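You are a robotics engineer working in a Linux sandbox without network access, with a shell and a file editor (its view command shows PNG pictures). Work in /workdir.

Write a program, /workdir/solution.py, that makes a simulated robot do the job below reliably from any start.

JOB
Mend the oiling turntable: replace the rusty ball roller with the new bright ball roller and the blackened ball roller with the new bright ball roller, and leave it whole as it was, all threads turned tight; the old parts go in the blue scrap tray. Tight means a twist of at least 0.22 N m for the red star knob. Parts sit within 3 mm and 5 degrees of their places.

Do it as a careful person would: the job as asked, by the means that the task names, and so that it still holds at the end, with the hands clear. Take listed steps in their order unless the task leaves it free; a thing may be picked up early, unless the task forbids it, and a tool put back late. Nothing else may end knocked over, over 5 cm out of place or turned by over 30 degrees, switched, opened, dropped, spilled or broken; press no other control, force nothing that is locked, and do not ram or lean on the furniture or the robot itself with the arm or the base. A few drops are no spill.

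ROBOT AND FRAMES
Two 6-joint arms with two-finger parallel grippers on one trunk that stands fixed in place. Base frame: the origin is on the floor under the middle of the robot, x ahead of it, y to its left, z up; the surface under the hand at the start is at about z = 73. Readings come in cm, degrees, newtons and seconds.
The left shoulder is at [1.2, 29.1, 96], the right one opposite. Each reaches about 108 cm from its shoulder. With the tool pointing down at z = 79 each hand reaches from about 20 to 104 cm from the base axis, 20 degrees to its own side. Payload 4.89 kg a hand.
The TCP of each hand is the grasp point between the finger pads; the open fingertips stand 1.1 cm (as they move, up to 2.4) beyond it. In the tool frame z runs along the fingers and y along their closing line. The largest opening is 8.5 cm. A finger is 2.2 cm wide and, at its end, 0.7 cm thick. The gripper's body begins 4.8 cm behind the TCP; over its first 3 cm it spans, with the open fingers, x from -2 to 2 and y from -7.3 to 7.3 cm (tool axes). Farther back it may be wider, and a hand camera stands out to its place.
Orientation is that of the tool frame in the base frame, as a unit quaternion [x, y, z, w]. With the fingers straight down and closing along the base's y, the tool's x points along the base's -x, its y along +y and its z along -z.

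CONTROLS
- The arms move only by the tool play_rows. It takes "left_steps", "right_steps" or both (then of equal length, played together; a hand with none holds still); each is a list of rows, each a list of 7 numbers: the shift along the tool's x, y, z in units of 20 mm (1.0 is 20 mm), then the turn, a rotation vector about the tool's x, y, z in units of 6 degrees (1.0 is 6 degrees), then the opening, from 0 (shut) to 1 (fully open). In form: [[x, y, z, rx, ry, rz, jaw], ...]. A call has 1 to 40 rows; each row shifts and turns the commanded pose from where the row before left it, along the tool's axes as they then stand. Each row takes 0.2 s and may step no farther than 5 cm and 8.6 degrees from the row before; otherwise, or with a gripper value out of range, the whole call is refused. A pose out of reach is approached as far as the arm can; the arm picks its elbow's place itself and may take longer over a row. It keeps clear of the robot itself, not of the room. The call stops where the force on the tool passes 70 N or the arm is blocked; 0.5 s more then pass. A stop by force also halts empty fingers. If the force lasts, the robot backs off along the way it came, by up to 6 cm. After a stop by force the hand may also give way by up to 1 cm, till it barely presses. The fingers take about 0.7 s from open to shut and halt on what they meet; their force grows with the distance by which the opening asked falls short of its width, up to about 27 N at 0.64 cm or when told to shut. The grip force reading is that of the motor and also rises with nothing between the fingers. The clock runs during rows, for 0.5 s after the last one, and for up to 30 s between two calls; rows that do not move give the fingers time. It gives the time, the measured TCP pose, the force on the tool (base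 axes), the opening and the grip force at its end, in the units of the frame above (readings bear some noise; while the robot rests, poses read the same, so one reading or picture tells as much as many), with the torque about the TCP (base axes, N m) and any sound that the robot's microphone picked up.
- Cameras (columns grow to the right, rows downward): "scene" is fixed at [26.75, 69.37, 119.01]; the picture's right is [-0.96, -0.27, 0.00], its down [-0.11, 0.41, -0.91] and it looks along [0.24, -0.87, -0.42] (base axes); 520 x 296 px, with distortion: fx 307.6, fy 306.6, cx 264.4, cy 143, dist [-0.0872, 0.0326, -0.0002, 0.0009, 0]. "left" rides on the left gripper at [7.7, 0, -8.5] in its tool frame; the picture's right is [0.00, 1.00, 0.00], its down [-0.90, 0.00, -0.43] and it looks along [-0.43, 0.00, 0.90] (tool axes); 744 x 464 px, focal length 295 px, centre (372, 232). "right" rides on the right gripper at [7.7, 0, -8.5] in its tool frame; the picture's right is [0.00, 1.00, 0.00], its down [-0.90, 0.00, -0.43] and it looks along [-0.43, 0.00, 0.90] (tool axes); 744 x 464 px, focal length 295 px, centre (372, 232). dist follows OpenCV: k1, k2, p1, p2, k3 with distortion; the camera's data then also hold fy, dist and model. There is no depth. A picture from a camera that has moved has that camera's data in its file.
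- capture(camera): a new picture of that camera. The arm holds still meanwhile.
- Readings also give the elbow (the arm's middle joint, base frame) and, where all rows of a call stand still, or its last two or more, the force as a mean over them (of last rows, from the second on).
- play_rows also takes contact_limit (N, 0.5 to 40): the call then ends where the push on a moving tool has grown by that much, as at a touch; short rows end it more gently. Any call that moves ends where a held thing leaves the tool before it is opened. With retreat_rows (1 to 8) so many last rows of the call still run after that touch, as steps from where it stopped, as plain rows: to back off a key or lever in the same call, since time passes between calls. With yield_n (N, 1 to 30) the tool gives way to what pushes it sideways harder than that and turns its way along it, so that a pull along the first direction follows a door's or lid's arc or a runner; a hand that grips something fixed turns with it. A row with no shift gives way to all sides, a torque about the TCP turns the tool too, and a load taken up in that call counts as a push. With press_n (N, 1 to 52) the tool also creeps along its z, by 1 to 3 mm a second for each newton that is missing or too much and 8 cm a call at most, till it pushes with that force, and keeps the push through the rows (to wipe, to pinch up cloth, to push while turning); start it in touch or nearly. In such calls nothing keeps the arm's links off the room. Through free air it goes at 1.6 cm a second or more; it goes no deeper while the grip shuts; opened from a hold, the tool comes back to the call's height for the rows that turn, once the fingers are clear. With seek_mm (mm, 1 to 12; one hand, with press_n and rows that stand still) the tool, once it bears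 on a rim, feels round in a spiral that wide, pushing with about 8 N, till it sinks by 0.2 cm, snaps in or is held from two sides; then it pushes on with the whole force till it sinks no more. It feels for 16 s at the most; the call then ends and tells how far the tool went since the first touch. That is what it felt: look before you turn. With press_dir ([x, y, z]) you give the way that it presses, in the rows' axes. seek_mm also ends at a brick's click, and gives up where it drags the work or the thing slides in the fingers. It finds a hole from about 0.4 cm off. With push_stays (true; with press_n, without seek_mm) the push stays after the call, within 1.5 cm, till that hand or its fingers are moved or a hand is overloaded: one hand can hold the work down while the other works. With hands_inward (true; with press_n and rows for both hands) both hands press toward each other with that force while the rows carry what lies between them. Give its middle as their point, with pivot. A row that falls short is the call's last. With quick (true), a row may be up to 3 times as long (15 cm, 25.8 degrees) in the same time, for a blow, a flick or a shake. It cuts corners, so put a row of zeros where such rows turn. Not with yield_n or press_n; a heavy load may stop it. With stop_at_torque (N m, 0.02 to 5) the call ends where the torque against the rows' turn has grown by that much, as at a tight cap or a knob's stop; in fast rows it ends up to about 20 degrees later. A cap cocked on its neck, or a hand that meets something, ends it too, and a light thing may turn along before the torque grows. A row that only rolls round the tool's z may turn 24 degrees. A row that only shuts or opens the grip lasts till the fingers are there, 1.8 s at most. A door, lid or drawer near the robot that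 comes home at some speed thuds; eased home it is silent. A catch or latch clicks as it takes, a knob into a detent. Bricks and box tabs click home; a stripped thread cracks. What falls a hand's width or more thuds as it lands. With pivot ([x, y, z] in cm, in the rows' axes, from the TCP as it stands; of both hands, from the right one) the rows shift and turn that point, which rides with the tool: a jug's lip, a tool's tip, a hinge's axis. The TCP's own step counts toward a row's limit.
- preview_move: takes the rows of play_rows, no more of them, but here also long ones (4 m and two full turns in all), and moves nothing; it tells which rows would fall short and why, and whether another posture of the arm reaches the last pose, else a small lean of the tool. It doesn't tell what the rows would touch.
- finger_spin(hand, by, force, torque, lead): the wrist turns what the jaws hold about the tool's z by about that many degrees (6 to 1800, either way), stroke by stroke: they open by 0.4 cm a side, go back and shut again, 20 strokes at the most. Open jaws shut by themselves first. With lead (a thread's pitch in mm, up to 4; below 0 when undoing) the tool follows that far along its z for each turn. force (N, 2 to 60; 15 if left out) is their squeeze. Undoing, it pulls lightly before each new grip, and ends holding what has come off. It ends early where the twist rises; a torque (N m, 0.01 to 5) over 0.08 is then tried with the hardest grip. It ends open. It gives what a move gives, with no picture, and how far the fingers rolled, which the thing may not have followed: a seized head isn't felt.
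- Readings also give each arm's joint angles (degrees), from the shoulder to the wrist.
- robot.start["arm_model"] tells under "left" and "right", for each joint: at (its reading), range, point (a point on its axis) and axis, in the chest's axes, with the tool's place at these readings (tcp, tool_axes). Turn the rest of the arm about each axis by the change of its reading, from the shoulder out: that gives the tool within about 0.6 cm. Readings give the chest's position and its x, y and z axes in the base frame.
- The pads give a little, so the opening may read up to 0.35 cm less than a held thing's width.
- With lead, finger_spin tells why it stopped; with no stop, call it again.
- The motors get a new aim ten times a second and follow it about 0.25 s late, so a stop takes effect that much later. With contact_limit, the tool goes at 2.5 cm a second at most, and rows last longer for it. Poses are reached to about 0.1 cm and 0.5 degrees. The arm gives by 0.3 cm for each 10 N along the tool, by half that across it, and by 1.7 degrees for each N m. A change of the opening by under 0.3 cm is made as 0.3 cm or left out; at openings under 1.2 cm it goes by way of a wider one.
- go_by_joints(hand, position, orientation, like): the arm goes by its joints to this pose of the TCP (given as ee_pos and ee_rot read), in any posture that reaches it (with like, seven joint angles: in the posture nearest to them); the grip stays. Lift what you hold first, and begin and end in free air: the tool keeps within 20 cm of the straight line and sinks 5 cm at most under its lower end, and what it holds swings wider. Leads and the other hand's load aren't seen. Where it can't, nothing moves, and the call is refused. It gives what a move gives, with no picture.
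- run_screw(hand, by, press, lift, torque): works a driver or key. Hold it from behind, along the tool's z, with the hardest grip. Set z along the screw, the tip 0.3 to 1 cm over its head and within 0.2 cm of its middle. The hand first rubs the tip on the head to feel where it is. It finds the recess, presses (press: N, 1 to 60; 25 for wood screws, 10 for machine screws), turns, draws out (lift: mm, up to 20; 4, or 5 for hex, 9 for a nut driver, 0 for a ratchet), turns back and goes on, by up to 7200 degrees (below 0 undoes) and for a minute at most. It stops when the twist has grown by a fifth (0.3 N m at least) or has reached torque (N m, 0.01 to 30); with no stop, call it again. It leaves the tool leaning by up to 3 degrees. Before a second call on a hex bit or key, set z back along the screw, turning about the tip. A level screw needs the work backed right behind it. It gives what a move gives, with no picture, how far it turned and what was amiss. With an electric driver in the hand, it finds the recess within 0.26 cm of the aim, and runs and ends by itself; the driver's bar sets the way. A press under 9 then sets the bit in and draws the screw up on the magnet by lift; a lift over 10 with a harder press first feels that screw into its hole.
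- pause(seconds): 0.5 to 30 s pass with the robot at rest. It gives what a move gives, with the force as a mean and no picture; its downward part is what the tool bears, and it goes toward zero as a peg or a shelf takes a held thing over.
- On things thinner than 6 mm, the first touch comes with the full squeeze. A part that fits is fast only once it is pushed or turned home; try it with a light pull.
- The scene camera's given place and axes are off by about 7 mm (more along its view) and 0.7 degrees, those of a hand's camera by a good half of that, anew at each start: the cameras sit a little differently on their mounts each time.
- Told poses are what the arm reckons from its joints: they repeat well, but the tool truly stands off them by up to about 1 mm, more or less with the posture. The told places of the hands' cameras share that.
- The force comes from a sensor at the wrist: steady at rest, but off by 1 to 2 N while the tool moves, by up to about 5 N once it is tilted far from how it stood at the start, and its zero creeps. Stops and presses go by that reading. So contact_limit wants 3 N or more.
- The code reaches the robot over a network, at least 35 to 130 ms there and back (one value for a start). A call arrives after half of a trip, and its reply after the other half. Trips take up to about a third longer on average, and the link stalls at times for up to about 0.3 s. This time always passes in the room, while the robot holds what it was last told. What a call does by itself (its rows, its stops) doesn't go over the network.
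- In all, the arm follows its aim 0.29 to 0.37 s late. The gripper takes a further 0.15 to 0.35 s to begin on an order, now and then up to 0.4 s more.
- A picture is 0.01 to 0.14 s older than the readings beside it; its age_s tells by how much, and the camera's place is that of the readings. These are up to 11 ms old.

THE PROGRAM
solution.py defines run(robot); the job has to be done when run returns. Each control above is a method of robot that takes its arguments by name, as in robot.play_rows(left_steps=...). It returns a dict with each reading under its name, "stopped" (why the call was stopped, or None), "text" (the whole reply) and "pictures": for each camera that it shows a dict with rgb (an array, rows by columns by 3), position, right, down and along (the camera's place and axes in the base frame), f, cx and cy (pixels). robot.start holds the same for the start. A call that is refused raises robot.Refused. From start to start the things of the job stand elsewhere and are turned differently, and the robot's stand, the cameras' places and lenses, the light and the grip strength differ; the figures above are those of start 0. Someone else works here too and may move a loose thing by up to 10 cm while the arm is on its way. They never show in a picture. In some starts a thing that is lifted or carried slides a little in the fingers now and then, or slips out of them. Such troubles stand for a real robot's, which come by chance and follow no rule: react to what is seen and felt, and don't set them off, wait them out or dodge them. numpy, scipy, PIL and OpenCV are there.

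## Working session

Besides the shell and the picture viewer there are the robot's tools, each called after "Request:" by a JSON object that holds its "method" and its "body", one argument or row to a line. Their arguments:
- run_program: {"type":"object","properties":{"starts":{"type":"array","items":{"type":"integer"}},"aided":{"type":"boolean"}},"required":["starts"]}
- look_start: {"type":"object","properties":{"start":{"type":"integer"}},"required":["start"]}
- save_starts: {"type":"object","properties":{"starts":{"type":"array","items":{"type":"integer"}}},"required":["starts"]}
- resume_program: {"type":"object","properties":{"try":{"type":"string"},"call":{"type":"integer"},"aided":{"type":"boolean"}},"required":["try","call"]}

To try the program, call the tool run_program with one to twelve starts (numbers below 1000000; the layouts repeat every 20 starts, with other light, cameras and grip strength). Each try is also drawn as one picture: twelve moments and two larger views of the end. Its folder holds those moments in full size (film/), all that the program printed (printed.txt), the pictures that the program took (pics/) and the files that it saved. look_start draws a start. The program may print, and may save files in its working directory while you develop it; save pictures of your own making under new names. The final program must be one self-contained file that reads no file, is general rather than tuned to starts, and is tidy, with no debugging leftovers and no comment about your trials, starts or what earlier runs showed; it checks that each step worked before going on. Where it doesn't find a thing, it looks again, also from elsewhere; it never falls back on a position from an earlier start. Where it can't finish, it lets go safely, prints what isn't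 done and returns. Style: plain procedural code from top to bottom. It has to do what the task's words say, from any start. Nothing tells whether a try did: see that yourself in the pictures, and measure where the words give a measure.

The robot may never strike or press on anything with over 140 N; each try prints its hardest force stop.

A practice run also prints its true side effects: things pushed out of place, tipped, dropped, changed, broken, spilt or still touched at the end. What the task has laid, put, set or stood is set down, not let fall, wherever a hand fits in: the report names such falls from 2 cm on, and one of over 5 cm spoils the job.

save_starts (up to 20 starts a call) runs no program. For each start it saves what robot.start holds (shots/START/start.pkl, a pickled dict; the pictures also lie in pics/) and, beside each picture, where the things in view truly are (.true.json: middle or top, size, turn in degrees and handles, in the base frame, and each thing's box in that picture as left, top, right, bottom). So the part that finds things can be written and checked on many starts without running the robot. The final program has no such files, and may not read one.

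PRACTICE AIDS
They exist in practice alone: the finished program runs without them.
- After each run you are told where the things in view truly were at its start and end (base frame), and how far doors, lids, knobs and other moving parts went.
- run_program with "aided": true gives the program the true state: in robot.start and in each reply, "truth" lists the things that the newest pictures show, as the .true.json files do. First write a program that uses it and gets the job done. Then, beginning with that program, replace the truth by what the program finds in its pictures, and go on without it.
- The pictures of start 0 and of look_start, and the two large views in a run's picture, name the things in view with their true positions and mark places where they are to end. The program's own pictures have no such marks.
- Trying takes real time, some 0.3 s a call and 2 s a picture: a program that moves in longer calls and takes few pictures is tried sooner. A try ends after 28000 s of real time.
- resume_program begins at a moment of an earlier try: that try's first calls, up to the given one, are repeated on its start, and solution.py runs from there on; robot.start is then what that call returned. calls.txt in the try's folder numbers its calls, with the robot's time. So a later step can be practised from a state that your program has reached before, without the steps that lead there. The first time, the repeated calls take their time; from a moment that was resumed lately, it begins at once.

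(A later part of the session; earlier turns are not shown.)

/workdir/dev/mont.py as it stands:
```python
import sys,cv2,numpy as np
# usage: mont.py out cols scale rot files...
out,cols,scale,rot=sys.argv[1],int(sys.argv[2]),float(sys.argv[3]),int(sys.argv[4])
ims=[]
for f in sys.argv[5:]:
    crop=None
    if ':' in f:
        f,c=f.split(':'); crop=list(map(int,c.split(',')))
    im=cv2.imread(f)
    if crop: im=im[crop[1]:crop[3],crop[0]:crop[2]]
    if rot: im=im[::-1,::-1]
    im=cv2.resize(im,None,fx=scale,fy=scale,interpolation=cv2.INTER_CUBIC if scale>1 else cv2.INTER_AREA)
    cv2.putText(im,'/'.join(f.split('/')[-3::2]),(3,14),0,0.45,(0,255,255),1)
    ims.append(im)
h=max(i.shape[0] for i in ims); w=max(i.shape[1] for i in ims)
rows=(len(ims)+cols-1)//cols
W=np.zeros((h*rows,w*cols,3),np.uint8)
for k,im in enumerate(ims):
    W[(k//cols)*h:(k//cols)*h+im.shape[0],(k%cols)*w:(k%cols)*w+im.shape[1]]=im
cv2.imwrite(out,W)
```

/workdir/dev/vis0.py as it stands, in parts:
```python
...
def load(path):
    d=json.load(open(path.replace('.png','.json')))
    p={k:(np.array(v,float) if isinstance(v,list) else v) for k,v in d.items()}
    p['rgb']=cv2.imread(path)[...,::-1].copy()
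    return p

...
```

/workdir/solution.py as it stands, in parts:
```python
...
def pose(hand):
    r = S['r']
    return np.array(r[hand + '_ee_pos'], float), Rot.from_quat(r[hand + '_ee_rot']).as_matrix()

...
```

View /workdir/dev/a.png

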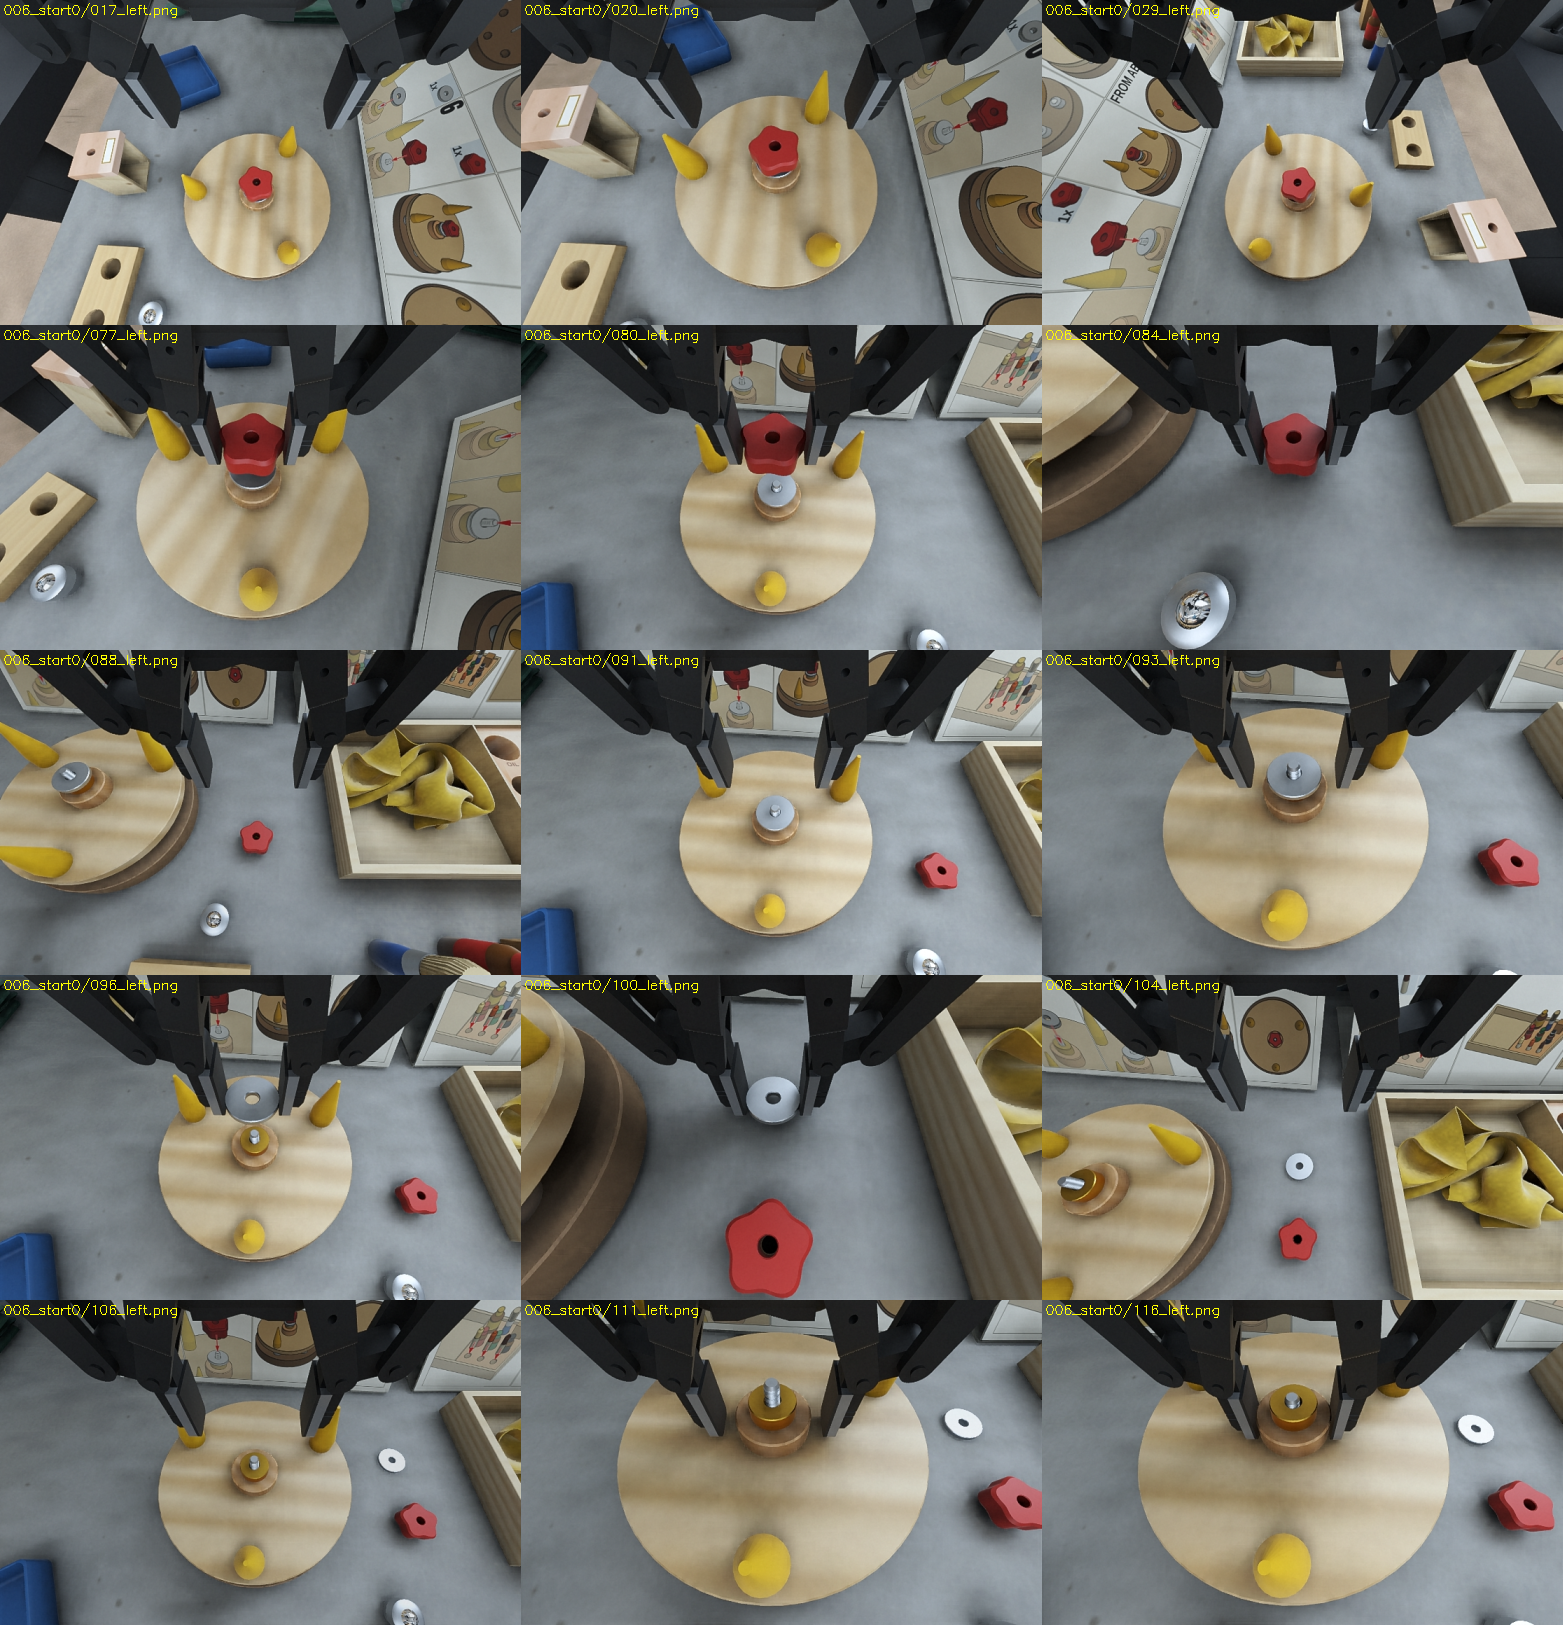

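View /workdir/dev/b.png

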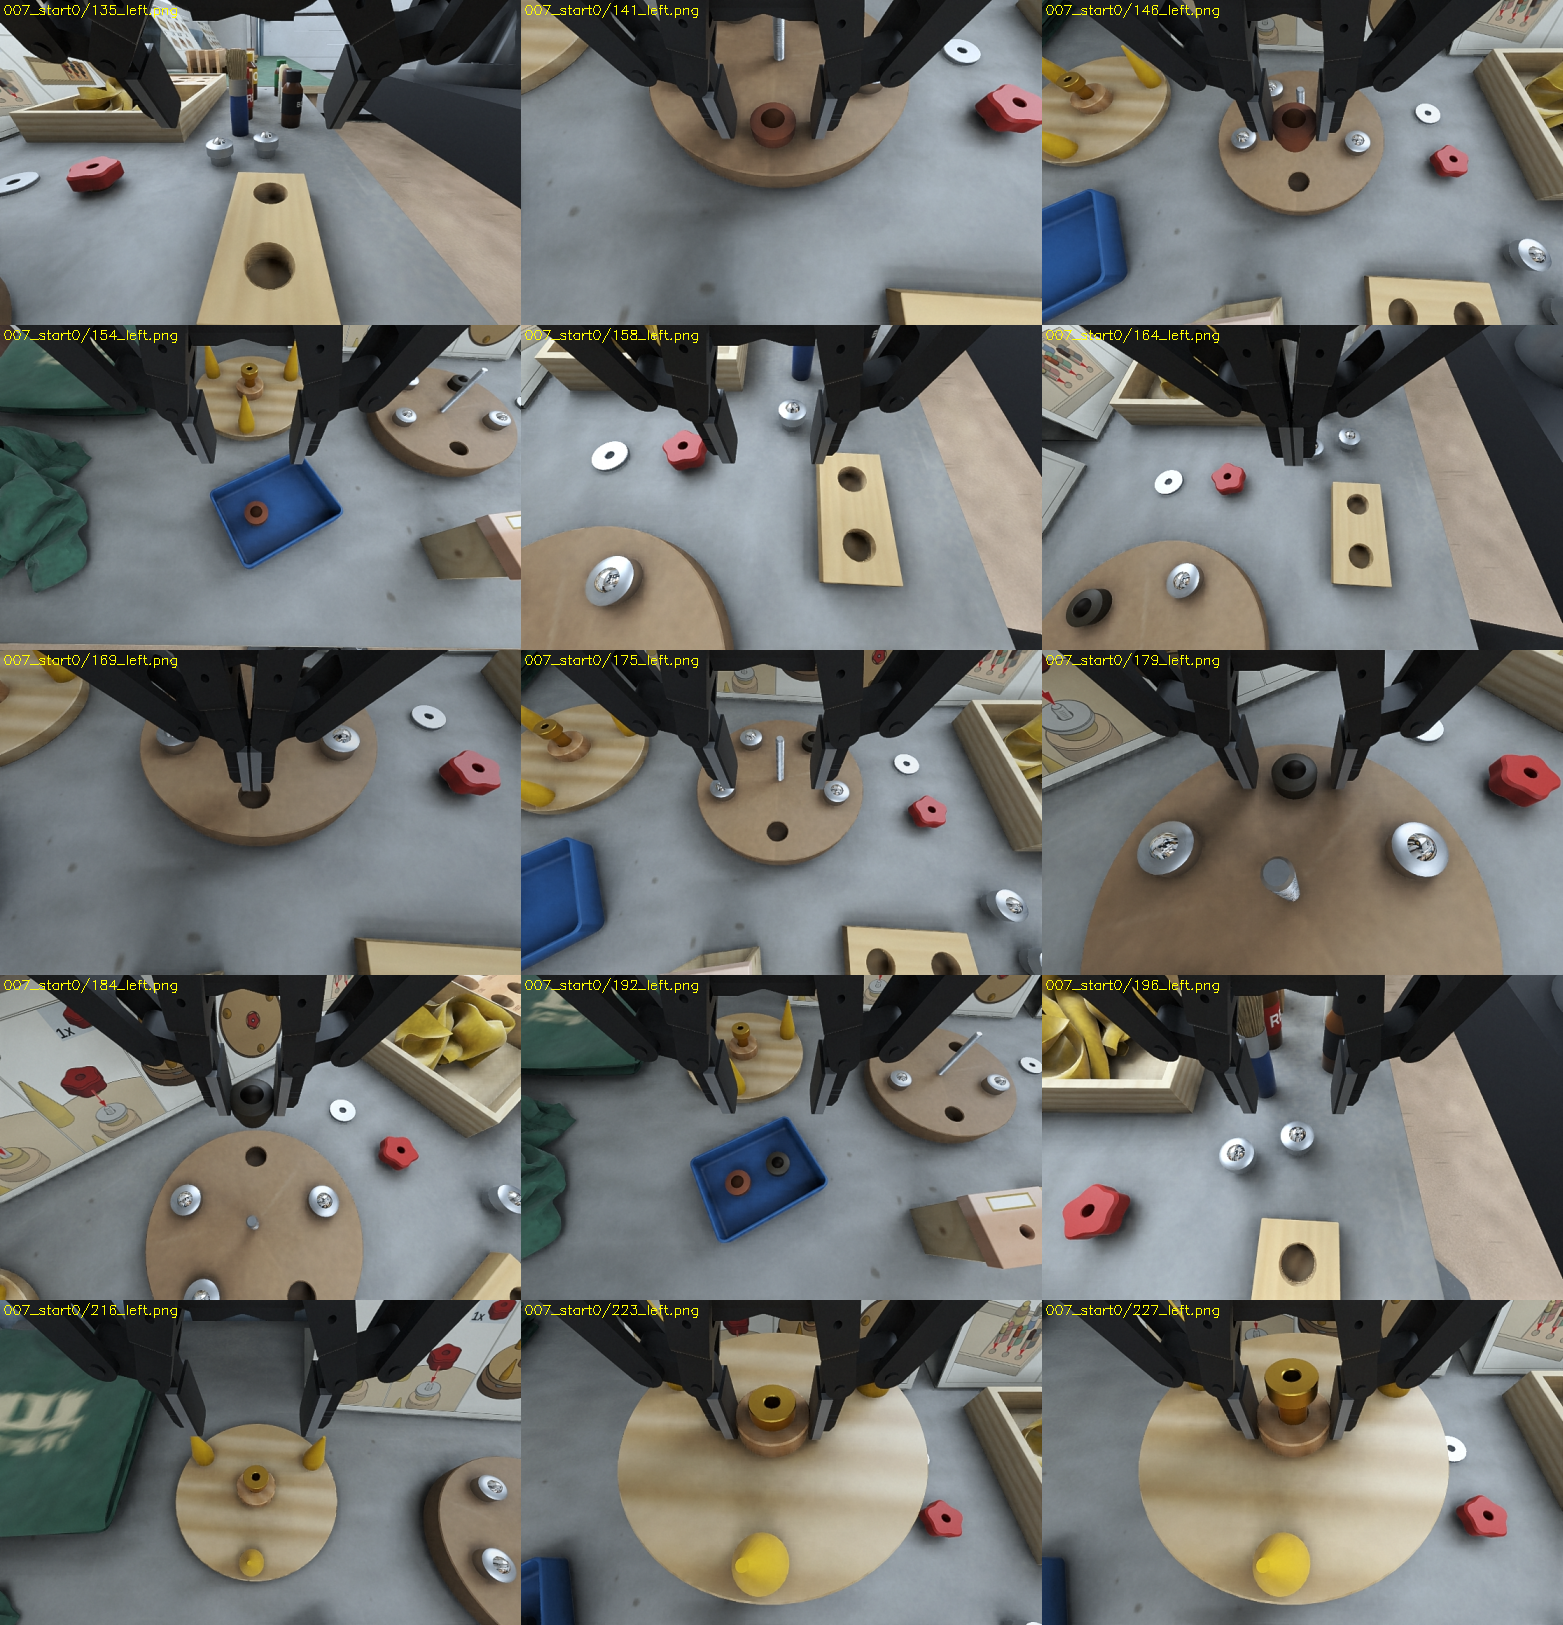

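```bash
cd /workdir; python3 - <<'E'
import pickle,numpy as np
from scipy.spatial.transform import Rotation as Rot
for i in range(20):
    s=pickle.load(open(f'shots/{i}/start.pkl','rb'))
    p=s['pictures']['left']; R=Rot.from_quat(s['left_ee_rot']).as_matrix()
    print(i,(R.T@(np.array(p['position'])-s['left_ee_pos'])).round(2),(R.T@p['along']).round(3),p['f'],p['cx'],p['cy'],p['rgb'].shape,s['left_ee_pos'],s['right_ee_pos'],s['chest position'], s['left_joint angles'][6]-s['left_joint angles'][0])
print(s.keys(), p.keys())
E
python3 dev/mont.py dev/a.png 4 0.53 1 shots/{0..19}/pics/000_left.png; grep -h "commanded" runs/00*/printed.txt | sort | uniq | head -5; cat runs/007_start0/calls.txt | sed -n 1,12p | cut -c1-200
```

```text
0 [ 7.72 -0.03 -8.47] [-0.431 -0.     0.902] 295.0 372.0 232.0 (464, 744, 3) [55.25, 9.47, 109.76] [59.95, -37.56, 108.8] [0.0, 0.01, 95.99] 0.0
1 [ 7.7  -0.02 -8.45] [-0.431 -0.001  0.902] 295.0 372.0 232.0 (464, 744, 3) [55.09, 10.02, 100.68] [57.55, -48.69, 102.68] [-0.0, 0.01, 96.01] 0.0
2 [ 7.68  0.06 -8.46] [-0.43  -0.     0.903] 295.0 372.0 232.0 (464, 744, 3) [54.0, 15.04, 103.95] [56.81, -33.22, 107.02] [0.0, 0.01, 96.01] 0.10000000000000142
3 [ 7.7  -0.02 -8.49] [-0.43  -0.001  0.903] 295.0 372.0 232.0 (464, 744, 3) [63.4, 14.78, 106.08] [62.08, -43.62, 110.32] [-0.01, -0.01, 96.0] 0.0
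4 [ 7.69  0.04 -8.48] [-0.432 -0.     0.902] 295.0 372.0 232.0 (464, 744, 3) [55.89, 4.07, 106.93] [54.06, -50.23, 102.51] [0.01, 0.01, 96.01] 0.10000000000000142
5 [ 7.67 -0.02 -8.47] [-0.432 -0.001  0.902] 295.0 372.0 232.0 (464, 744, 3) [54.84, 11.64, 104.04] [66.45, -41.2, 99.92] [-0.01, 0.0, 96.0] 0.0
6 [ 7.69 -0.01 -8.47] [-0.43   0.001  0.903] 295.0 372.0 232.0 (464, 744, 3) [56.06, 1.31, 106.61] [53.14, -51.89, 109.19] [-0.02, -0.02, 96.0] 0.0
7 [ 7.69  0.03 -8.43] [-0.43  -0.     0.903] 295.0 372.0 232.0 (464, 744, 3) [57.51, 15.15, 99.91] [51.66, -36.49, 103.69] [-0.01, 0.0, 96.0] 0.0
8 [ 7.73  0.03 -8.46] [-0.431  0.     0.902] 295.0 372.0 232.0 (464, 744, 3) [62.13, 32.58, 109.03] [67.3, -23.96, 100.6] [0.0, -0.0, 96.0] 0.0
9 [ 7.7   0.02 -8.48] [-0.43   0.     0.903] 295.0 372.0 232.0 (464, 744, 3) [65.65, 19.96, 99.8] [66.79, -36.96, 107.41] [-0.0, -0.0, 96.02] 0.0
10 [ 7.65  0.03 -8.44] [-0.43  -0.001  0.903] 295.0 372.0 232.0 (464, 744, 3) [55.23, 9.53, 105.06] [66.94, -44.41, 106.91] [0.01, 0.01, 96.0] 0.0
11 [ 7.72 -0.01 -8.44] [-0.431 -0.001  0.902] 295.0 372.0 232.0 (464, 744, 3) [54.91, 11.24, 109.5] [56.38, -36.6, 101.54] [-0.01, 0.01, 96.0] 0.0
12 [ 7.65  0.   -8.43] [-0.43   0.002  0.903] 295.0 372.0 232.0 (464, 744, 3) [55.2, 9.66, 108.6] [58.42, -40.31, 107.25] [0.01, 0.0, 96.0] 0.0
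13 [ 7.68 -0.   -8.43] [-0.43  -0.002  0.903] 295.0 372.0 232.0 (464, 744, 3) [54.91, 11.4, 107.78] [67.09, -37.28, 105.16] [0.01, -0.02, 96.0] 0.09999999999999787
14 [ 7.68 -0.01 -8.46] [-0.43  -0.001  0.903] 295.0 372.0 232.0 (464, 744, 3) [54.39, 13.62, 105.31] [65.55, -26.82, 106.96] [0.0, 0.01, 95.99] 0.0
15 [ 7.72 -0.02 -8.44] [-0.431 -0.002  0.902] 295.0 372.0 232.0 (464, 744, 3) [58.33, 14.69, 109.72] [66.34, -36.27, 106.44] [-0.0, 0.0, 95.99] 0.0
16 [ 7.71 -0.02 -8.44] [-0.431 -0.001  0.902] 295.0 372.0 232.0 (464, 744, 3) [55.43, 8.29, 108.12] [59.17, -42.81, 104.69] [-0.01, 0.01, 96.01] -0.09999999999999787
17 [ 7.7   0.03 -8.46] [-0.431 -0.001  0.902] 295.0 372.0 232.0 (464, 744, 3) [62.33, 22.45, 105.12] [64.93, -37.08, 105.48] [-0.0, -0.01, 96.02] -0.10000000000000053
18 [ 7.7   0.   -8.47] [-0.43   0.     0.903] 295.0 372.0 232.0 (464, 744, 3) [53.27, 17.44, 104.54] [54.88, -42.57, 105.46] [-0.01, 0.01, 96.01] 0.0
19 [ 7.73  0.04 -8.47] [-0.429  0.     0.903] 295.0 372.0 232.0 (464, 744, 3) [59.02, 9.9, 107.02] [54.59, -36.24, 108.78] [-0.01, 0.01, 96.01] 0.0
dict_keys(['stopped', 'text', 'clock', 'left_ee_pos', 'left_ee_rot', 'left_force', 'left_torque', 'left_finger_gap', 'left_gripper_force', 'left_joint angles', 'left_elbow', 'right_ee_pos', 'right_ee_rot', 'right_force', 'right_torque', 'right_finger_gap', 'right_gripper_force', 'right_joint angles', 'right_elbow', 'chest position', 'chest axes', 'pictures', 'arm_model']) dict_keys(['position', 'right', 'down', 'along', 'f', 'cx', 'cy', 'age_s', 'rgb'])
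   > left joints allow a turn about the tool's z of: [190.0, -150.0] | stopped in row 17 (left hand): the force on the tool changed by as much as was asked; the commanded pose now lies on the row's line, as far along as the tool got
   > left joints allow a turn about the tool's z of: [190.0, -150.0] | stopped in row 18 (left hand): the force on the tool changed by as much as was asked; the commanded pose now lies on the row's line, as far along as the tool got
   > left joints allow a turn about the tool's z of: [190.0, -150.0] | stopped in row 28 (left hand): the force on the tool changed by as much as was asked; the commanded pose now lies on the row's line, as far along as the tool got
seat rt 383 t 383.2 p [53.88, -9.37, 83.79] yaw -94.9 F [-0.9, 0.2, 0.7] T [-0.14, -0.05, -0.11] gap 3.96 gf 27.0 J7 -59.0 stopped in row 29: the torque grew by the amount asked; the commanded pose is now the measured one
seek rt 522 t 269.0 p [58.68, -13.68, 78.21] yaw -37.5 F [-1.5, 2.6, 0.9] T [0.04, -0.01, 0.0] gap 2.76 gf 26.9 J7 -0.9 stopped in row 3: it sank and bears again, or is held from two sides; the commanded pose is now the measured one
1 2.2 s play_rows
2 3.8 s play_rows
3 3.9 s capture
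4 5.8 s play_rows
5 5.9 s capture
6 7.9 s play_rows
7 8.0 s capture
8 9.6 s play_rows
9 9.7 s capture
10 11.3 s play_rows
11 11.4 s capture
12 12.8 s play_rows
```

View /workdir/dev/a.png

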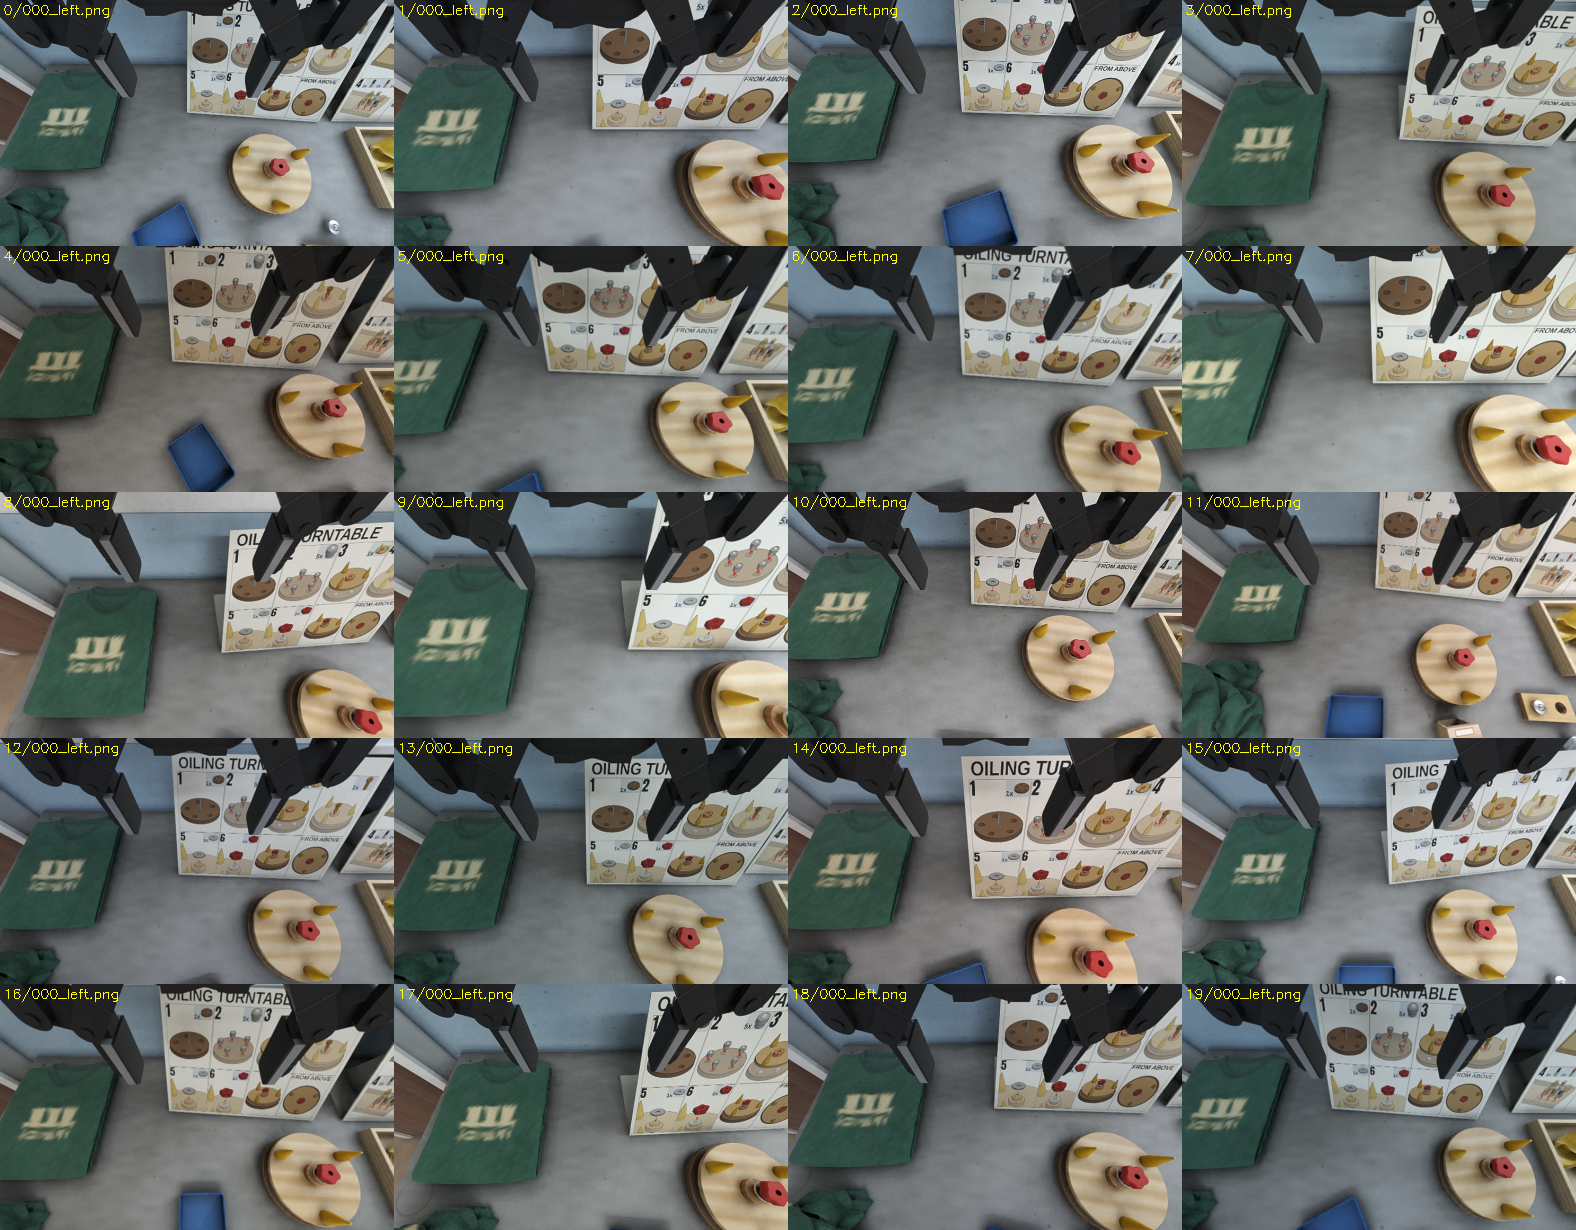

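```bash
mkdir -p /workdir/src; cd /workdir/src; cat > a_head.py <<'E'
"""Mend the oiling turntable. Lengths are in cm, angles in degrees, heights above the bench."""
from types import SimpleNamespace

import cv2
import numpy as np
from scipy import ndimage
from scipy.optimize import least_squares
from scipy.spatial.transform import Rotation

DOWN = np.diag([-1.0, 1.0, -1.0])
CAMERA = np.array([7.7, 0.0, -8.5])
FULL_GAP = 8.5
DISC_RIM = (9.5, 5.44)
KNOB_HOLE = (0.43, 10.4)


class Unfinished(Exception):
    """The job cannot go on."""

E
cat > b_motion.py <<'E'

# ---------------------------------------------------------------- moving the hand

def hand_axes(yaw, pitch=0.0):
    return Rotation.from_euler('ZY', [yaw, -pitch], degrees=True).as_matrix() @ DOWN


def tcp(job):
    return np.array(job.last['left_ee_pos'], float)


def axes(job):
    return Rotation.from_quat(job.last['left_ee_rot']).as_matrix()


def gap(job):
    return job.last['left_finger_gap']


def wrist(job):
    return job.last['left_joint angles'][-1]


def heading(job):
    """The hand's yaw, counted on past a half turn as the wrist joint is."""
    side = axes(job)[:, 1]
    yaw = np.degrees(np.arctan2(-side[0], side[1]))
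    return yaw + 360 * round((wrist(job) - job.last['left_joint angles'][0] - yaw) / 360)


def fingertip(opening):
    """How far the fingertips stand beyond the TCP."""
    return 1.08 + 5.7 * (np.sqrt(1 - (opening / 11.4 - 0.087) ** 2) - 0.753)


def play(job, rows, **options):
    """Play rows of six numbers with the present opening; returns why they stopped, if they did."""
    rows = [[*map(float, row), job.opening / FULL_GAP] for row in rows]
    for first in range(0, len(rows), 40):
        job.last = job.robot.play_rows(left_steps=rows[first:first + 40], **options)
        if job.last['stopped']:
            break
    return job.last['stopped']


def line_rows(start, start_axes, goal, goal_axes, step):
    turn = Rotation.from_matrix(start_axes.T @ goal_axes).as_rotvec()
    count = int(np.ceil(max(1, np.linalg.norm(goal - start) / step, np.degrees(np.linalg.norm(turn)) / 8)))
    shift = start_axes.T @ (goal - start) / count / 2
    return [np.r_[Rotation.from_rotvec(-turn * i / count).apply(shift), np.degrees(turn) / count / 6]
            for i in range(count)]


def move(job, goal, yaw=None, pitch=0.0, step=4.0, **options):
    """Take the TCP along a straight line."""
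    yaw = heading(job) if yaw is None else yaw
    rows = line_rows(tcp(job), axes(job), np.array(goal, float), hand_axes(yaw, pitch), step)
    if np.linalg.norm(rows[-1][:3]) > 0.5:
        rows.append(np.zeros(6))
    return play(job, rows, **options)


def roll(job, by, advance=0.0, **options):
    """Turn about the fingers' axis, clockwise as seen from above."""
    count = int(np.ceil(abs(by) / 24))
    return play(job, [[0, 0, advance / count / 2, 0, 0, by / count / 6]] * count, **options)


def turn_to(job, yaw):
    if abs(heading(job) - yaw) > 30:
        roll(job, heading(job) - yaw)


def set_opening(job, opening):
    job.opening = opening
    play(job, [np.zeros(6)])


def park_right_hand(job):
    """Lift the idle hand and take it out to its own side."""
    here = np.array(job.last['right_ee_pos'], float)
    frame = Rotation.from_quat(job.last['right_ee_rot']).as_matrix()
    above = np.r_[here[:2], job.bench + 39]
    rows = line_rows(here, frame, above, frame, 4) + line_rows(above, frame, np.r_[45, -70, above[2]], frame, 4)
    job.last = job.robot.play_rows(right_steps=[[*map(float, row), 1.0] for row in rows])

E
cat > c_vision.py <<'E'

# ---------------------------------------------------------------- seeing rings

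def look(job):
    view = dict(job.robot.capture(camera='left')['pictures']['left'])
    view['smooth'] = cv2.GaussianBlur(view['rgb'].astype(np.float32), (0, 0), 0.6)
    view['frame'] = np.column_stack([view['right'], view['down'], view['along']])
    return view


def look_from(job, place, yaw, pitch):
    move(job, place - hand_axes(yaw, pitch) @ CAMERA, yaw, pitch)
    return look(job)


def project(view, points, mount):
    """Pixels of points; mount is the camera's true shift and turn from its told pose."""
    seen = ((points - np.array(view['position'])) @ view['frame'] - mount[:3]) @ Rotation.from_rotvec(mount[3:]).as_matrix()
    return [view['cx'], view['cy']] + view['f'] * seen[..., :2] / np.maximum(seen[..., 2:], 0.1)


def sample(image, pixels, border=cv2.BORDER_REPLICATE):
    return cv2.remap(image, pixels.astype(np.float32), None, cv2.INTER_CUBIC, borderMode=border)


def circle(centre, radius, angles):
    return centre + radius * np.stack([np.cos(angles), np.sin(angles), 0 * angles], -1)


def plane(xs, ys, z):
    return np.stack(np.meshgrid(xs, ys, [z], indexing='ij'), -1)[:, :, 0]


def ring_map(view, xs, ys, z, radius, mount):
    """For each place on a level, how well the picture's edges follow a circle round it (up to 1)."""
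    cell = xs[1] - xs[0]
    pad = int(radius / cell) + 3
    wider = [v[0] + cell * np.arange(-pad, len(v) + pad) for v in (xs, ys)]
    level = sample(view['smooth'], project(view, plane(*wider, z), mount))
    gx, gy = cv2.Sobel(level, -1, 0, 1) / 8, cv2.Sobel(level, -1, 1, 0) / 8
    xx, yy, xy = (gx * gx).sum(2), (gy * gy).sum(2), (gx * gy).sum(2)
    strength = xx + yy + (60 * cell) ** 2
    dx, dy = np.mgrid[-pad:pad + 1, -pad:pad + 1] * cell
    weight = np.exp(-0.5 * ((np.hypot(dx, dy) - radius) / (0.6 * cell)) ** 2)
    weight, angle = weight / weight.sum(), 2 * np.arctan2(dy, dx)
    score = (cv2.filter2D((xx - yy) / strength, -1, weight * np.cos(angle))
             + cv2.filter2D(2 * xy / strength, -1, weight * np.sin(angle)))
    return score[pad:-pad, pad:-pad]


def best_ring(views, near, span, cell, rings, bench, mount):
    """The place near a point that best shows these (radius, height) rings, and its score."""
    xs, ys = (np.arange(v - span, v + span, cell) for v in near[:2])
    score = np.mean([ring_map(view, xs, ys, bench + z, radius, mount) for view in views for radius, z in rings], 0)
    i, j = np.unravel_index(score.argmax(), score.shape)
    return np.array([xs[i], ys[j]]), score[i, j]


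def ring_edges(view, centre, radius, mount, reach):
    """The strongest edges within reach pixels of a circle: their angles, pixels and normals."""
    angles = np.linspace(0, 2 * np.pi, 120 if radius > 3 else 40, endpoint=False)
    pixels = project(view, circle(centre, radius, angles), mount)
    along = project(view, circle(centre, radius, angles + 1e-3), mount) - pixels
    normals = along[:, ::-1] * [1, -1] / np.linalg.norm(along, axis=1)[:, None]
    offsets = np.arange(-reach, reach + 0.01, 0.25)
    outer, inner = (sample(view['smooth'], pixels[:, None] + (offsets[:, None] + half) * normals[:, None])
                    for half in (0.5, -0.5))
    slope = np.linalg.norm(outer - inner, axis=2)
    peak, row = slope.argmax(1), np.arange(len(angles))
    good = (peak > 0) & (peak < len(offsets) - 1) & (slope.max(1) > 5)
    good &= ((pixels > 4) & (pixels < np.array(view['rgb'].shape[1::-1]) - 5)).all(1)
    peak = np.clip(peak, 1, len(offsets) - 2)
    before, at, after = (slope[row, peak + k] for k in (-1, 0, 1))
    offset = offsets[peak] + 0.25 * np.clip((before - after) / (2 * (before - 2 * at + after) - 1e-6), -1, 1)
    return angles[good], (pixels + offset[:, None] * normals)[good], normals[good]


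def edge_errors(view, centre, radius, mount, edges):
    angles, pixels, normals = edges
    return ((project(view, circle(centre, radius, angles), mount) - pixels) * normals).sum(1)

E
cat > z_data.py <<'E'

def run(robot):
    job = SimpleNamespace(robot=robot, last=robot.start, opening=FULL_GAP, bench=73.0, mount=np.zeros(6))
    park_right_hand(job)
    move(job, np.r_[tcp(job)[:2], 110], 0)
    views = []
    T = {}
    for x, pitch, ys in ((62, -25, (28, -2, -32)), (45, -20, (-32, -2, 28)), (28, 5, (28, -2, -32))):
        for y in ys:
            views.append(look_from(job, np.array([x, y, 116.0]), 0, pitch))
            print('survey', tcp(job), job.last['stopped'])
    c, s = best_ring(views, (50, -5), 30, 0.4, [DISC_RIM], 73, job.mount)
    print('turntable', c, s)
    move(job, np.r_[c, 100], 0)
    for yaw, zs in ((90, (96, 88)), (0, (88, 96)), (-90, (96, 88)), (-170, (88, 96))):
        turn_to(job, yaw)
        for z in zs:
            move(job, np.r_[c, z], yaw)
            look(job)
            print('cal', tcp(job), round(heading(job), 1), wrist(job))
    turn_to(job, 0)
    set_opening(job, 0)
    move(job, np.r_[c, 87], 0)
    for step in (0.1, 0.05):
        why = move(job, np.r_[c, 85], 0, step=step, contact_limit=3)
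        print('touch', tcp(job), job.last['left_force'], gap(job), why)
        move(job, np.r_[c, 86.5], 0)
    move(job, np.r_[c, 96], 0)
    set_opening(job, FULL_GAP)
    spares = [t['centre'] for t in robot.capture(camera='left')['truth'] if t['name'] == 'bright ball roller' and np.hypot(*(t['centre'][:2] - c)) > 9]
    print(spares)
    q = np.r_[c + (-16, -16), 94]
    for yaw in (90, 0, -90):
        turn_to(job, yaw)
        move(job, q, yaw)
        look(job)
E
cat a_head.py b_motion.py c_vision.py z_data.py > ../solution.py; cd ..; python3 -c "import solution"
```

```text
(no output)
```

Request:
{"method": "run_program", "body": {
  "starts": [20,21,22,23,24,25,26,27,28,29,30,34],
  "aided": true
}}

```text
start 20: the program ran to its end; ended at 69 s after 60 calls; force stops 0; side effects: none; picture: runs/010_start20/film.png
truly, at the start (base frame, cm): turntable base middle [53.8, -9.4, 77.6], turned -92.0 degrees; bright ball roller middle [35.0, -33.1, 74.4], turned -126.0 degrees; bright ball roller middle [41.5, -23.1, 74.4], turned 75.0 degrees; turntable disc middle [53.8, -9.4, 80.8], turned -92.0 degrees; brass bush middle [53.8, -9.4, 78.3], turned -92.0 degrees; wide washer middle [53.8, -9.4, 81.1], turned -92.0 degrees; red star knob middle [53.8, -9.4, 82.4], turned -92.0 degrees; turn scrap top [38.9, 15.9, 73.4], turned -61.0 degrees; yellow duster middle [57.0, -46.4, 75.8], its own corners [[54.4, -43.5, 73.9], [57.6, -54.3, 73.7], [56.2, -43.4, 78.1], [58.3, -37.4, 76.5]], 18% lying open; wax brush middle [38.5, -39.5, 78.3], turned -90.0 degrees; red stain bottle middle [38.5, -46.7, 77.0], turned -90.0 degrees; blue scrap tray middle [38.9, 15.9, 74.5], turned -61.0 degrees; pale drawer middle [33.5, -5.0, 77.4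], turned -83.0 degrees; cork block middle [38.5, -53.9, 76.5], turned -90.0 degrees; black stain bottle middle [31.0, -43.1, 77.0], turned -90.0 degrees; finishing box leaflet middle [79.4, -54.5, 86.3], turned -90.0 degrees
truly, at the end (base frame, cm): turntable base middle [53.8, -9.4, 77.6], turned -92.0 degrees; bright ball roller middle [35.0, -33.1, 74.4], turned -126.0 degrees; bright ball roller middle [51.5, -15.7, 75.9], turned -92.0 degrees; bright ball roller middle [41.5, -23.1, 74.4], turned 75.0 degrees; turntable disc middle [53.8, -9.4, 80.8], turned -92.0 degrees; red star knob middle [53.8, -9.4, 82.4], turned -92.0 degrees; turn scrap top [38.9, 15.9, 73.4], turned -61.0 degrees; spare roller holder middle [34.9, -21.0, 73.9], turned -93.0 degrees; wax brush middle [38.5, -39.5, 78.3], turned -90.0 degrees; black stain bottle middle [31.0, -43.1, 77.0], turned -90.0 degrees; pale drawer middle [33.5, -5.0, 77.4], turned -83.0 degrees; red stain bottle middle [38.5, -46.7, 77.0], turned -90.0 degrees; brown wax stick middle [31.0, -50.3, 76.8], turned -90.0 degrees; cork block middle [38.5, -53.9, 76.5], turned -90.0 degrees; yellow duster middle [57.0, -46.4, 75.8], its own corners [[54.4, -43.5, 73.9], [57.6, -54.3, 73.7], [56.2, -43.4, 78.1], [58.3, -37.4, 76.5]], 18% lying open; orange wax stick middle [38.5, -68.3, 76.8], turned -90.0 degrees
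survey [ 65.44  28.01 105.03] None
survey [ 65.35  -2.09 105.09] None
survey [ 65.26  -5.67 105.05] None
survey [ 60.64 -13.   105.01] None
survey [ 49.34  -1.91 105.33] None
survey [ 49.47  27.94 105.49] None
survey [ 36.42  27.98 108.12] None
survey [ 36.45  -2.03 108.2 ] None
survey [ 36.43 -32.03 108.18] None
turntable [53.6 -9.4] 0.49068406286990357
cal [53.62 -9.38 95.96] 89.9 126.0
cal [53.54 -9.43 88.02] 89.8 126.2
cal [53.6  -9.4  88.01] 0.3 36.6
cal [53.6  -9.36 96.02] -0.2 35.9
cal [53.63 -9.45 96.02] -89.8 -53.5
cal [53.52 -9.39 87.96] -90.3 -54.1
cal [53.61 -9.34 87.96] -170.2 -134.2
cal [53.62 -9.45 96.05] -169.7 -133.5
touch [53.53 -9.35 85.88] [-0.2, -0.5, 1.0] 0.0 stopped in row 13 (left hand): the force on the tool changed by as much as was asked; the commanded pose now lies on the row's line, as far along as the tool got
touch [53.62 -9.42 85.88] [0.0, -0.2, 0.7] 0.0 stopped in row 17 (left hand): the force on the tool changed by as much as was asked; the commanded pose now lies on the row's line, as far along as the tool got
[[35.0, -33.1, 74.4], [41.5, -23.1, 74.4]]

start 21: the program ran to its end; ended at 66 s after 60 calls; force stops 0; side effects: none; picture: runs/010_start21/film.png
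truly, at the start (base frame, cm): turntable base middle [49.1, -18.5, 77.6], turned -80.0 degrees; bright ball roller middle [28.0, -27.6, 75.0], turned -87.0 degrees; bright ball roller middle [48.2, -25.2, 75.9], turned -80.0 degrees; bright ball roller middle [34.4, -38.7, 74.4], turned -47.0 degrees; turntable disc middle [49.1, -18.5, 80.8], turned -80.0 degrees; brass bush middle [49.1, -18.5, 78.3], turned -80.0 degrees; wide washer middle [49.1, -18.5, 81.1], turned -80.0 degrees; red star knob middle [49.1, -18.5, 82.4], turned -80.0 degrees; rusty ball roller middle [42.4, -19.7, 75.9], turned -80.0 degrees; yellow duster middle [52.0, -51.4, 75.8], its own corners [[49.4, -48.5, 73.9], [52.6, -59.3, 73.7], [51.2, -48.4, 78.1], [53.3, -42.4, 76.5]], 18% lying open; finishing box leaflet middle [74.4, -59.5, 86.3], turned -90.0 degrees; finishing box middle [51.0, -60.5, 75.0], turned -90.0 degrees; cork block middle [33.5, -58.9, 76.5], turned -90.0 degrees; red stain bottle middle [33.5, -51.7, 77.0], turned -90.0 degrees; turntable leaflet middle [72.7, -11.4, 86.3], turned -90.0 degrees; yellow oil bottle middle [33.5, -66.1, 77.8], turned -90.0 degrees
truly, at the end (base frame, cm): turntable base middle [49.1, -18.5, 77.6], turned -80.0 degrees; bright ball roller middle [28.0, -27.6, 75.0], turned -87.0 degrees; bright ball roller middle [48.2, -25.2, 75.9], turned -80.0 degrees; bright ball roller middle [34.4, -38.7, 74.4], turned -47.0 degrees; turntable disc middle [49.1, -18.5, 80.8], turned -80.0 degrees; brass bush middle [49.1, -18.5, 78.3], turned -80.0 degrees; wide washer middle [49.1, -18.5, 81.1], turned -80.0 degrees; red star knob middle [49.1, -18.5, 82.4], turned -80.0 degrees; rusty ball roller middle [42.4, -19.7, 75.9], turned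 -80.0 degrees; turn scrap top [32.0, 12.2, 73.4], turned -66.0 degrees; wax brush middle [33.5, -44.5, 78.3], turned -90.0 degrees; spare roller holder middle [28.1, -30.4, 73.9], turned -87.0 degrees; black stain bottle middle [26.0, -48.1, 77.0], turned -90.0 degrees; red stain bottle middle [33.5, -51.7, 77.0], turned -90.0 degrees; brown wax stick middle [26.0, -55.3, 76.8], turned -90.0 degrees; cork block middle [33.5, -58.9, 76.5], turned -90.0 degrees
survey [ 65.37  28.06 105.01] None
survey [ 65.38  -2.09 104.9 ] None
survey [ 65.29  -5.69 104.85] None
survey [ 60.62 -12.96 104.93] None
survey [ 49.28  -2.01 105.39] None
survey [ 49.32  27.95 105.34] None
survey [ 36.48  28.04 108.06] None
survey [ 36.27  -2.08 108.15] None
survey [ 36.31 -31.98 108.23] None
turntable [ 48.4 -19. ] 0.5027596355097823
cal [ 48.45 -19.04  95.98] 89.8 134.6
cal [ 48.45 -18.92  88.02] 89.8 134.7
cal [ 48.37 -19.02  88.02] 0.1 45.0
cal [ 48.34 -19.    96.  ] 0.1 44.9
cal [ 48.43 -18.97  95.95] -89.6 -44.8
cal [ 48.33 -19.07  88.04] -90.1 -45.2
cal [ 48.4  -18.97  87.95] -169.9 -125.2
cal [ 48.33 -18.98  95.99] -169.9 -125.0
touch [ 48.4  -18.98  85.83] [-0.2, 0.4, 1.3] 0.0 stopped in row 14 (left hand): the force on the tool changed by as much as was asked; the commanded pose now lies on the row's line, as far along as the tool got
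touch [ 48.4  -19.05  85.84] [-0.4, -0.1, 1.3] 0.0 stopped in row 15 (left hand): the force on the tool changed by as much as was asked; the commanded pose now lies on the row's line, as far along as the tool got
[[28.0, -27.6, 75.0], [34.4, -38.7, 74.4]]

start 22: the program ran to its end; ended at 70 s after 60 calls; force stops 0; side effects: none; picture: runs/010_start22/film.png
truly, at the start (base frame, cm): turntable base middle [52.3, -13.8, 77.6], turned -82.0 degrees; bright ball roller middle [32.5, -18.2, 75.0], turned -98.0 degrees; bright ball roller middle [51.2, -20.5, 75.9], turned -82.0 degrees; bright ball roller middle [31.7, -23.7, 75.0], turned -98.0 degrees; turntable disc middle [52.3, -13.8, 80.8], turned -82.0 degrees; brass bush middle [52.3, -13.8, 78.3], turned -82.0 degrees; wide washer middle [52.3, -13.8, 81.1], turned -82.0 degrees; red star knob middle [52.3, -13.8, 82.4], turned -82.0 degrees; turn scrap top [41.4, 16.0, 73.4], turned -73.0 degrees; turntable leaflet middle [76.7, -0.1, 86.3], turned -92.0 degrees; yellow duster middle [57.0, -41.4, 75.8], its own corners [[54.4, -38.5, 73.9], [57.6, -49.3, 73.7], [56.2, -38.4, 78.1], [58.3, -32.4, 76.5]], 18% lying open; blue scrap tray middle [41.4, 16.0, 74.5], turned -73.0 degrees; wax brush middle [38.5, -34.5, 78.3], turned -90.0 degrees; red stain bottle middle [38.5, -41.7, 77.0], turned -90.0 degrees; pale drawer middle [33.5, 0.0, 77.4], turned -83.0 degrees; finishing box leaflet middle [79.4, -49.5, 86.3], turned -90.0 degrees
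truly, at the end (base frame, cm): turntable base middle [52.3, -13.8, 77.6], turned -82.0 degrees; bright ball roller middle [32.5, -18.2, 75.0], turned -98.0 degrees; bright ball roller middle [51.2, -20.5, 75.9], turned -82.0 degrees; bright ball roller middle [31.7, -23.7, 75.0], turned -98.0 degrees; turntable disc middle [52.3, -13.8, 80.8], turned -82.0 degrees; brass bush middle [52.3, -13.8, 78.3], turned -82.0 degrees; wide washer middle [52.3, -13.8, 81.1], turned -82.0 degrees; red star knob middle [52.3, -13.8, 82.4], turned -82.0 degrees; wax brush middle [38.5, -34.5, 78.3], turned -90.0 degrees; black stain bottle middle [31.0, -38.1, 77.0], turned -90.0 degrees; red stain bottle middle [38.5, -41.7, 77.0], turned -90.0 degrees; spare roller holder middle [32.1, -20.9, 73.9], turned -98.0 degrees; brown wax stick middle [31.0, -45.3, 76.8], turned -90.0 degrees; cork block middle [38.5, -48.9, 76.5], turned -90.0 degrees; cream wax stick middle [31.0, -52.5, 76.8], turned -90.0 degrees; yellow duster middle [57.0, -41.4, 75.8], its own corners [[54.4, -38.5, 73.9], [57.6, -49.3, 73.7], [56.2, -38.4, 78.1], [58.3, -32.4, 76.5]], 18% lying open
survey [ 65.4   28.02 105.14] None
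survey [ 65.54  -2.04 104.94] None
survey [ 65.41  -5.61 104.97] None
survey [ 60.79 -12.98 104.87] None
survey [ 49.23  -1.97 105.41] None
survey [ 49.37  27.99 105.51] None
survey [ 36.43  27.98 108.14] None
survey [ 36.31  -2.11 108.39] None
survey [ 36.29 -31.97 108.27] None
turntable [ 52.  -13.4] 0.39470691691185944
cal [ 51.97 -13.35  96.03] 90.2 129.8
cal [ 52.06 -13.49  87.93] 89.8 129.3
cal [ 51.99 -13.36  88.  ] 0.1 39.6
cal [ 51.97 -13.42  95.98] 0.1 39.7
cal [ 52.08 -13.43  96.07] -90.0 -50.4
cal [ 51.96 -13.44  87.96] -90.0 -50.4
cal [ 52.01 -13.33  88.01] -170.0 -130.5
cal [ 51.98 -13.43  95.97] -170.0 -130.5
touch [ 52.11 -13.5   85.78] [0.4, 0.0, 0.6] 0.0 stopped in row 16 (left hand): the force on the tool changed by as much as was asked; the commanded pose now lies on the row's line, as far along as the tool got
touch [ 52.   -13.37  85.79] [0.2, -0.1, 0.6] 0.0 stopped in row 17 (left hand): the force on the tool changed by as much as was asked; the commanded pose now lies on the row's line, as far along as the tool got
[[32.5, -18.2, 75.0], [31.7, -23.7, 75.0]]

start 23: the program ran to its end; ended at 69 s after 60 calls; force stops 0; side effects: none; picture: runs/010_start23/film.png
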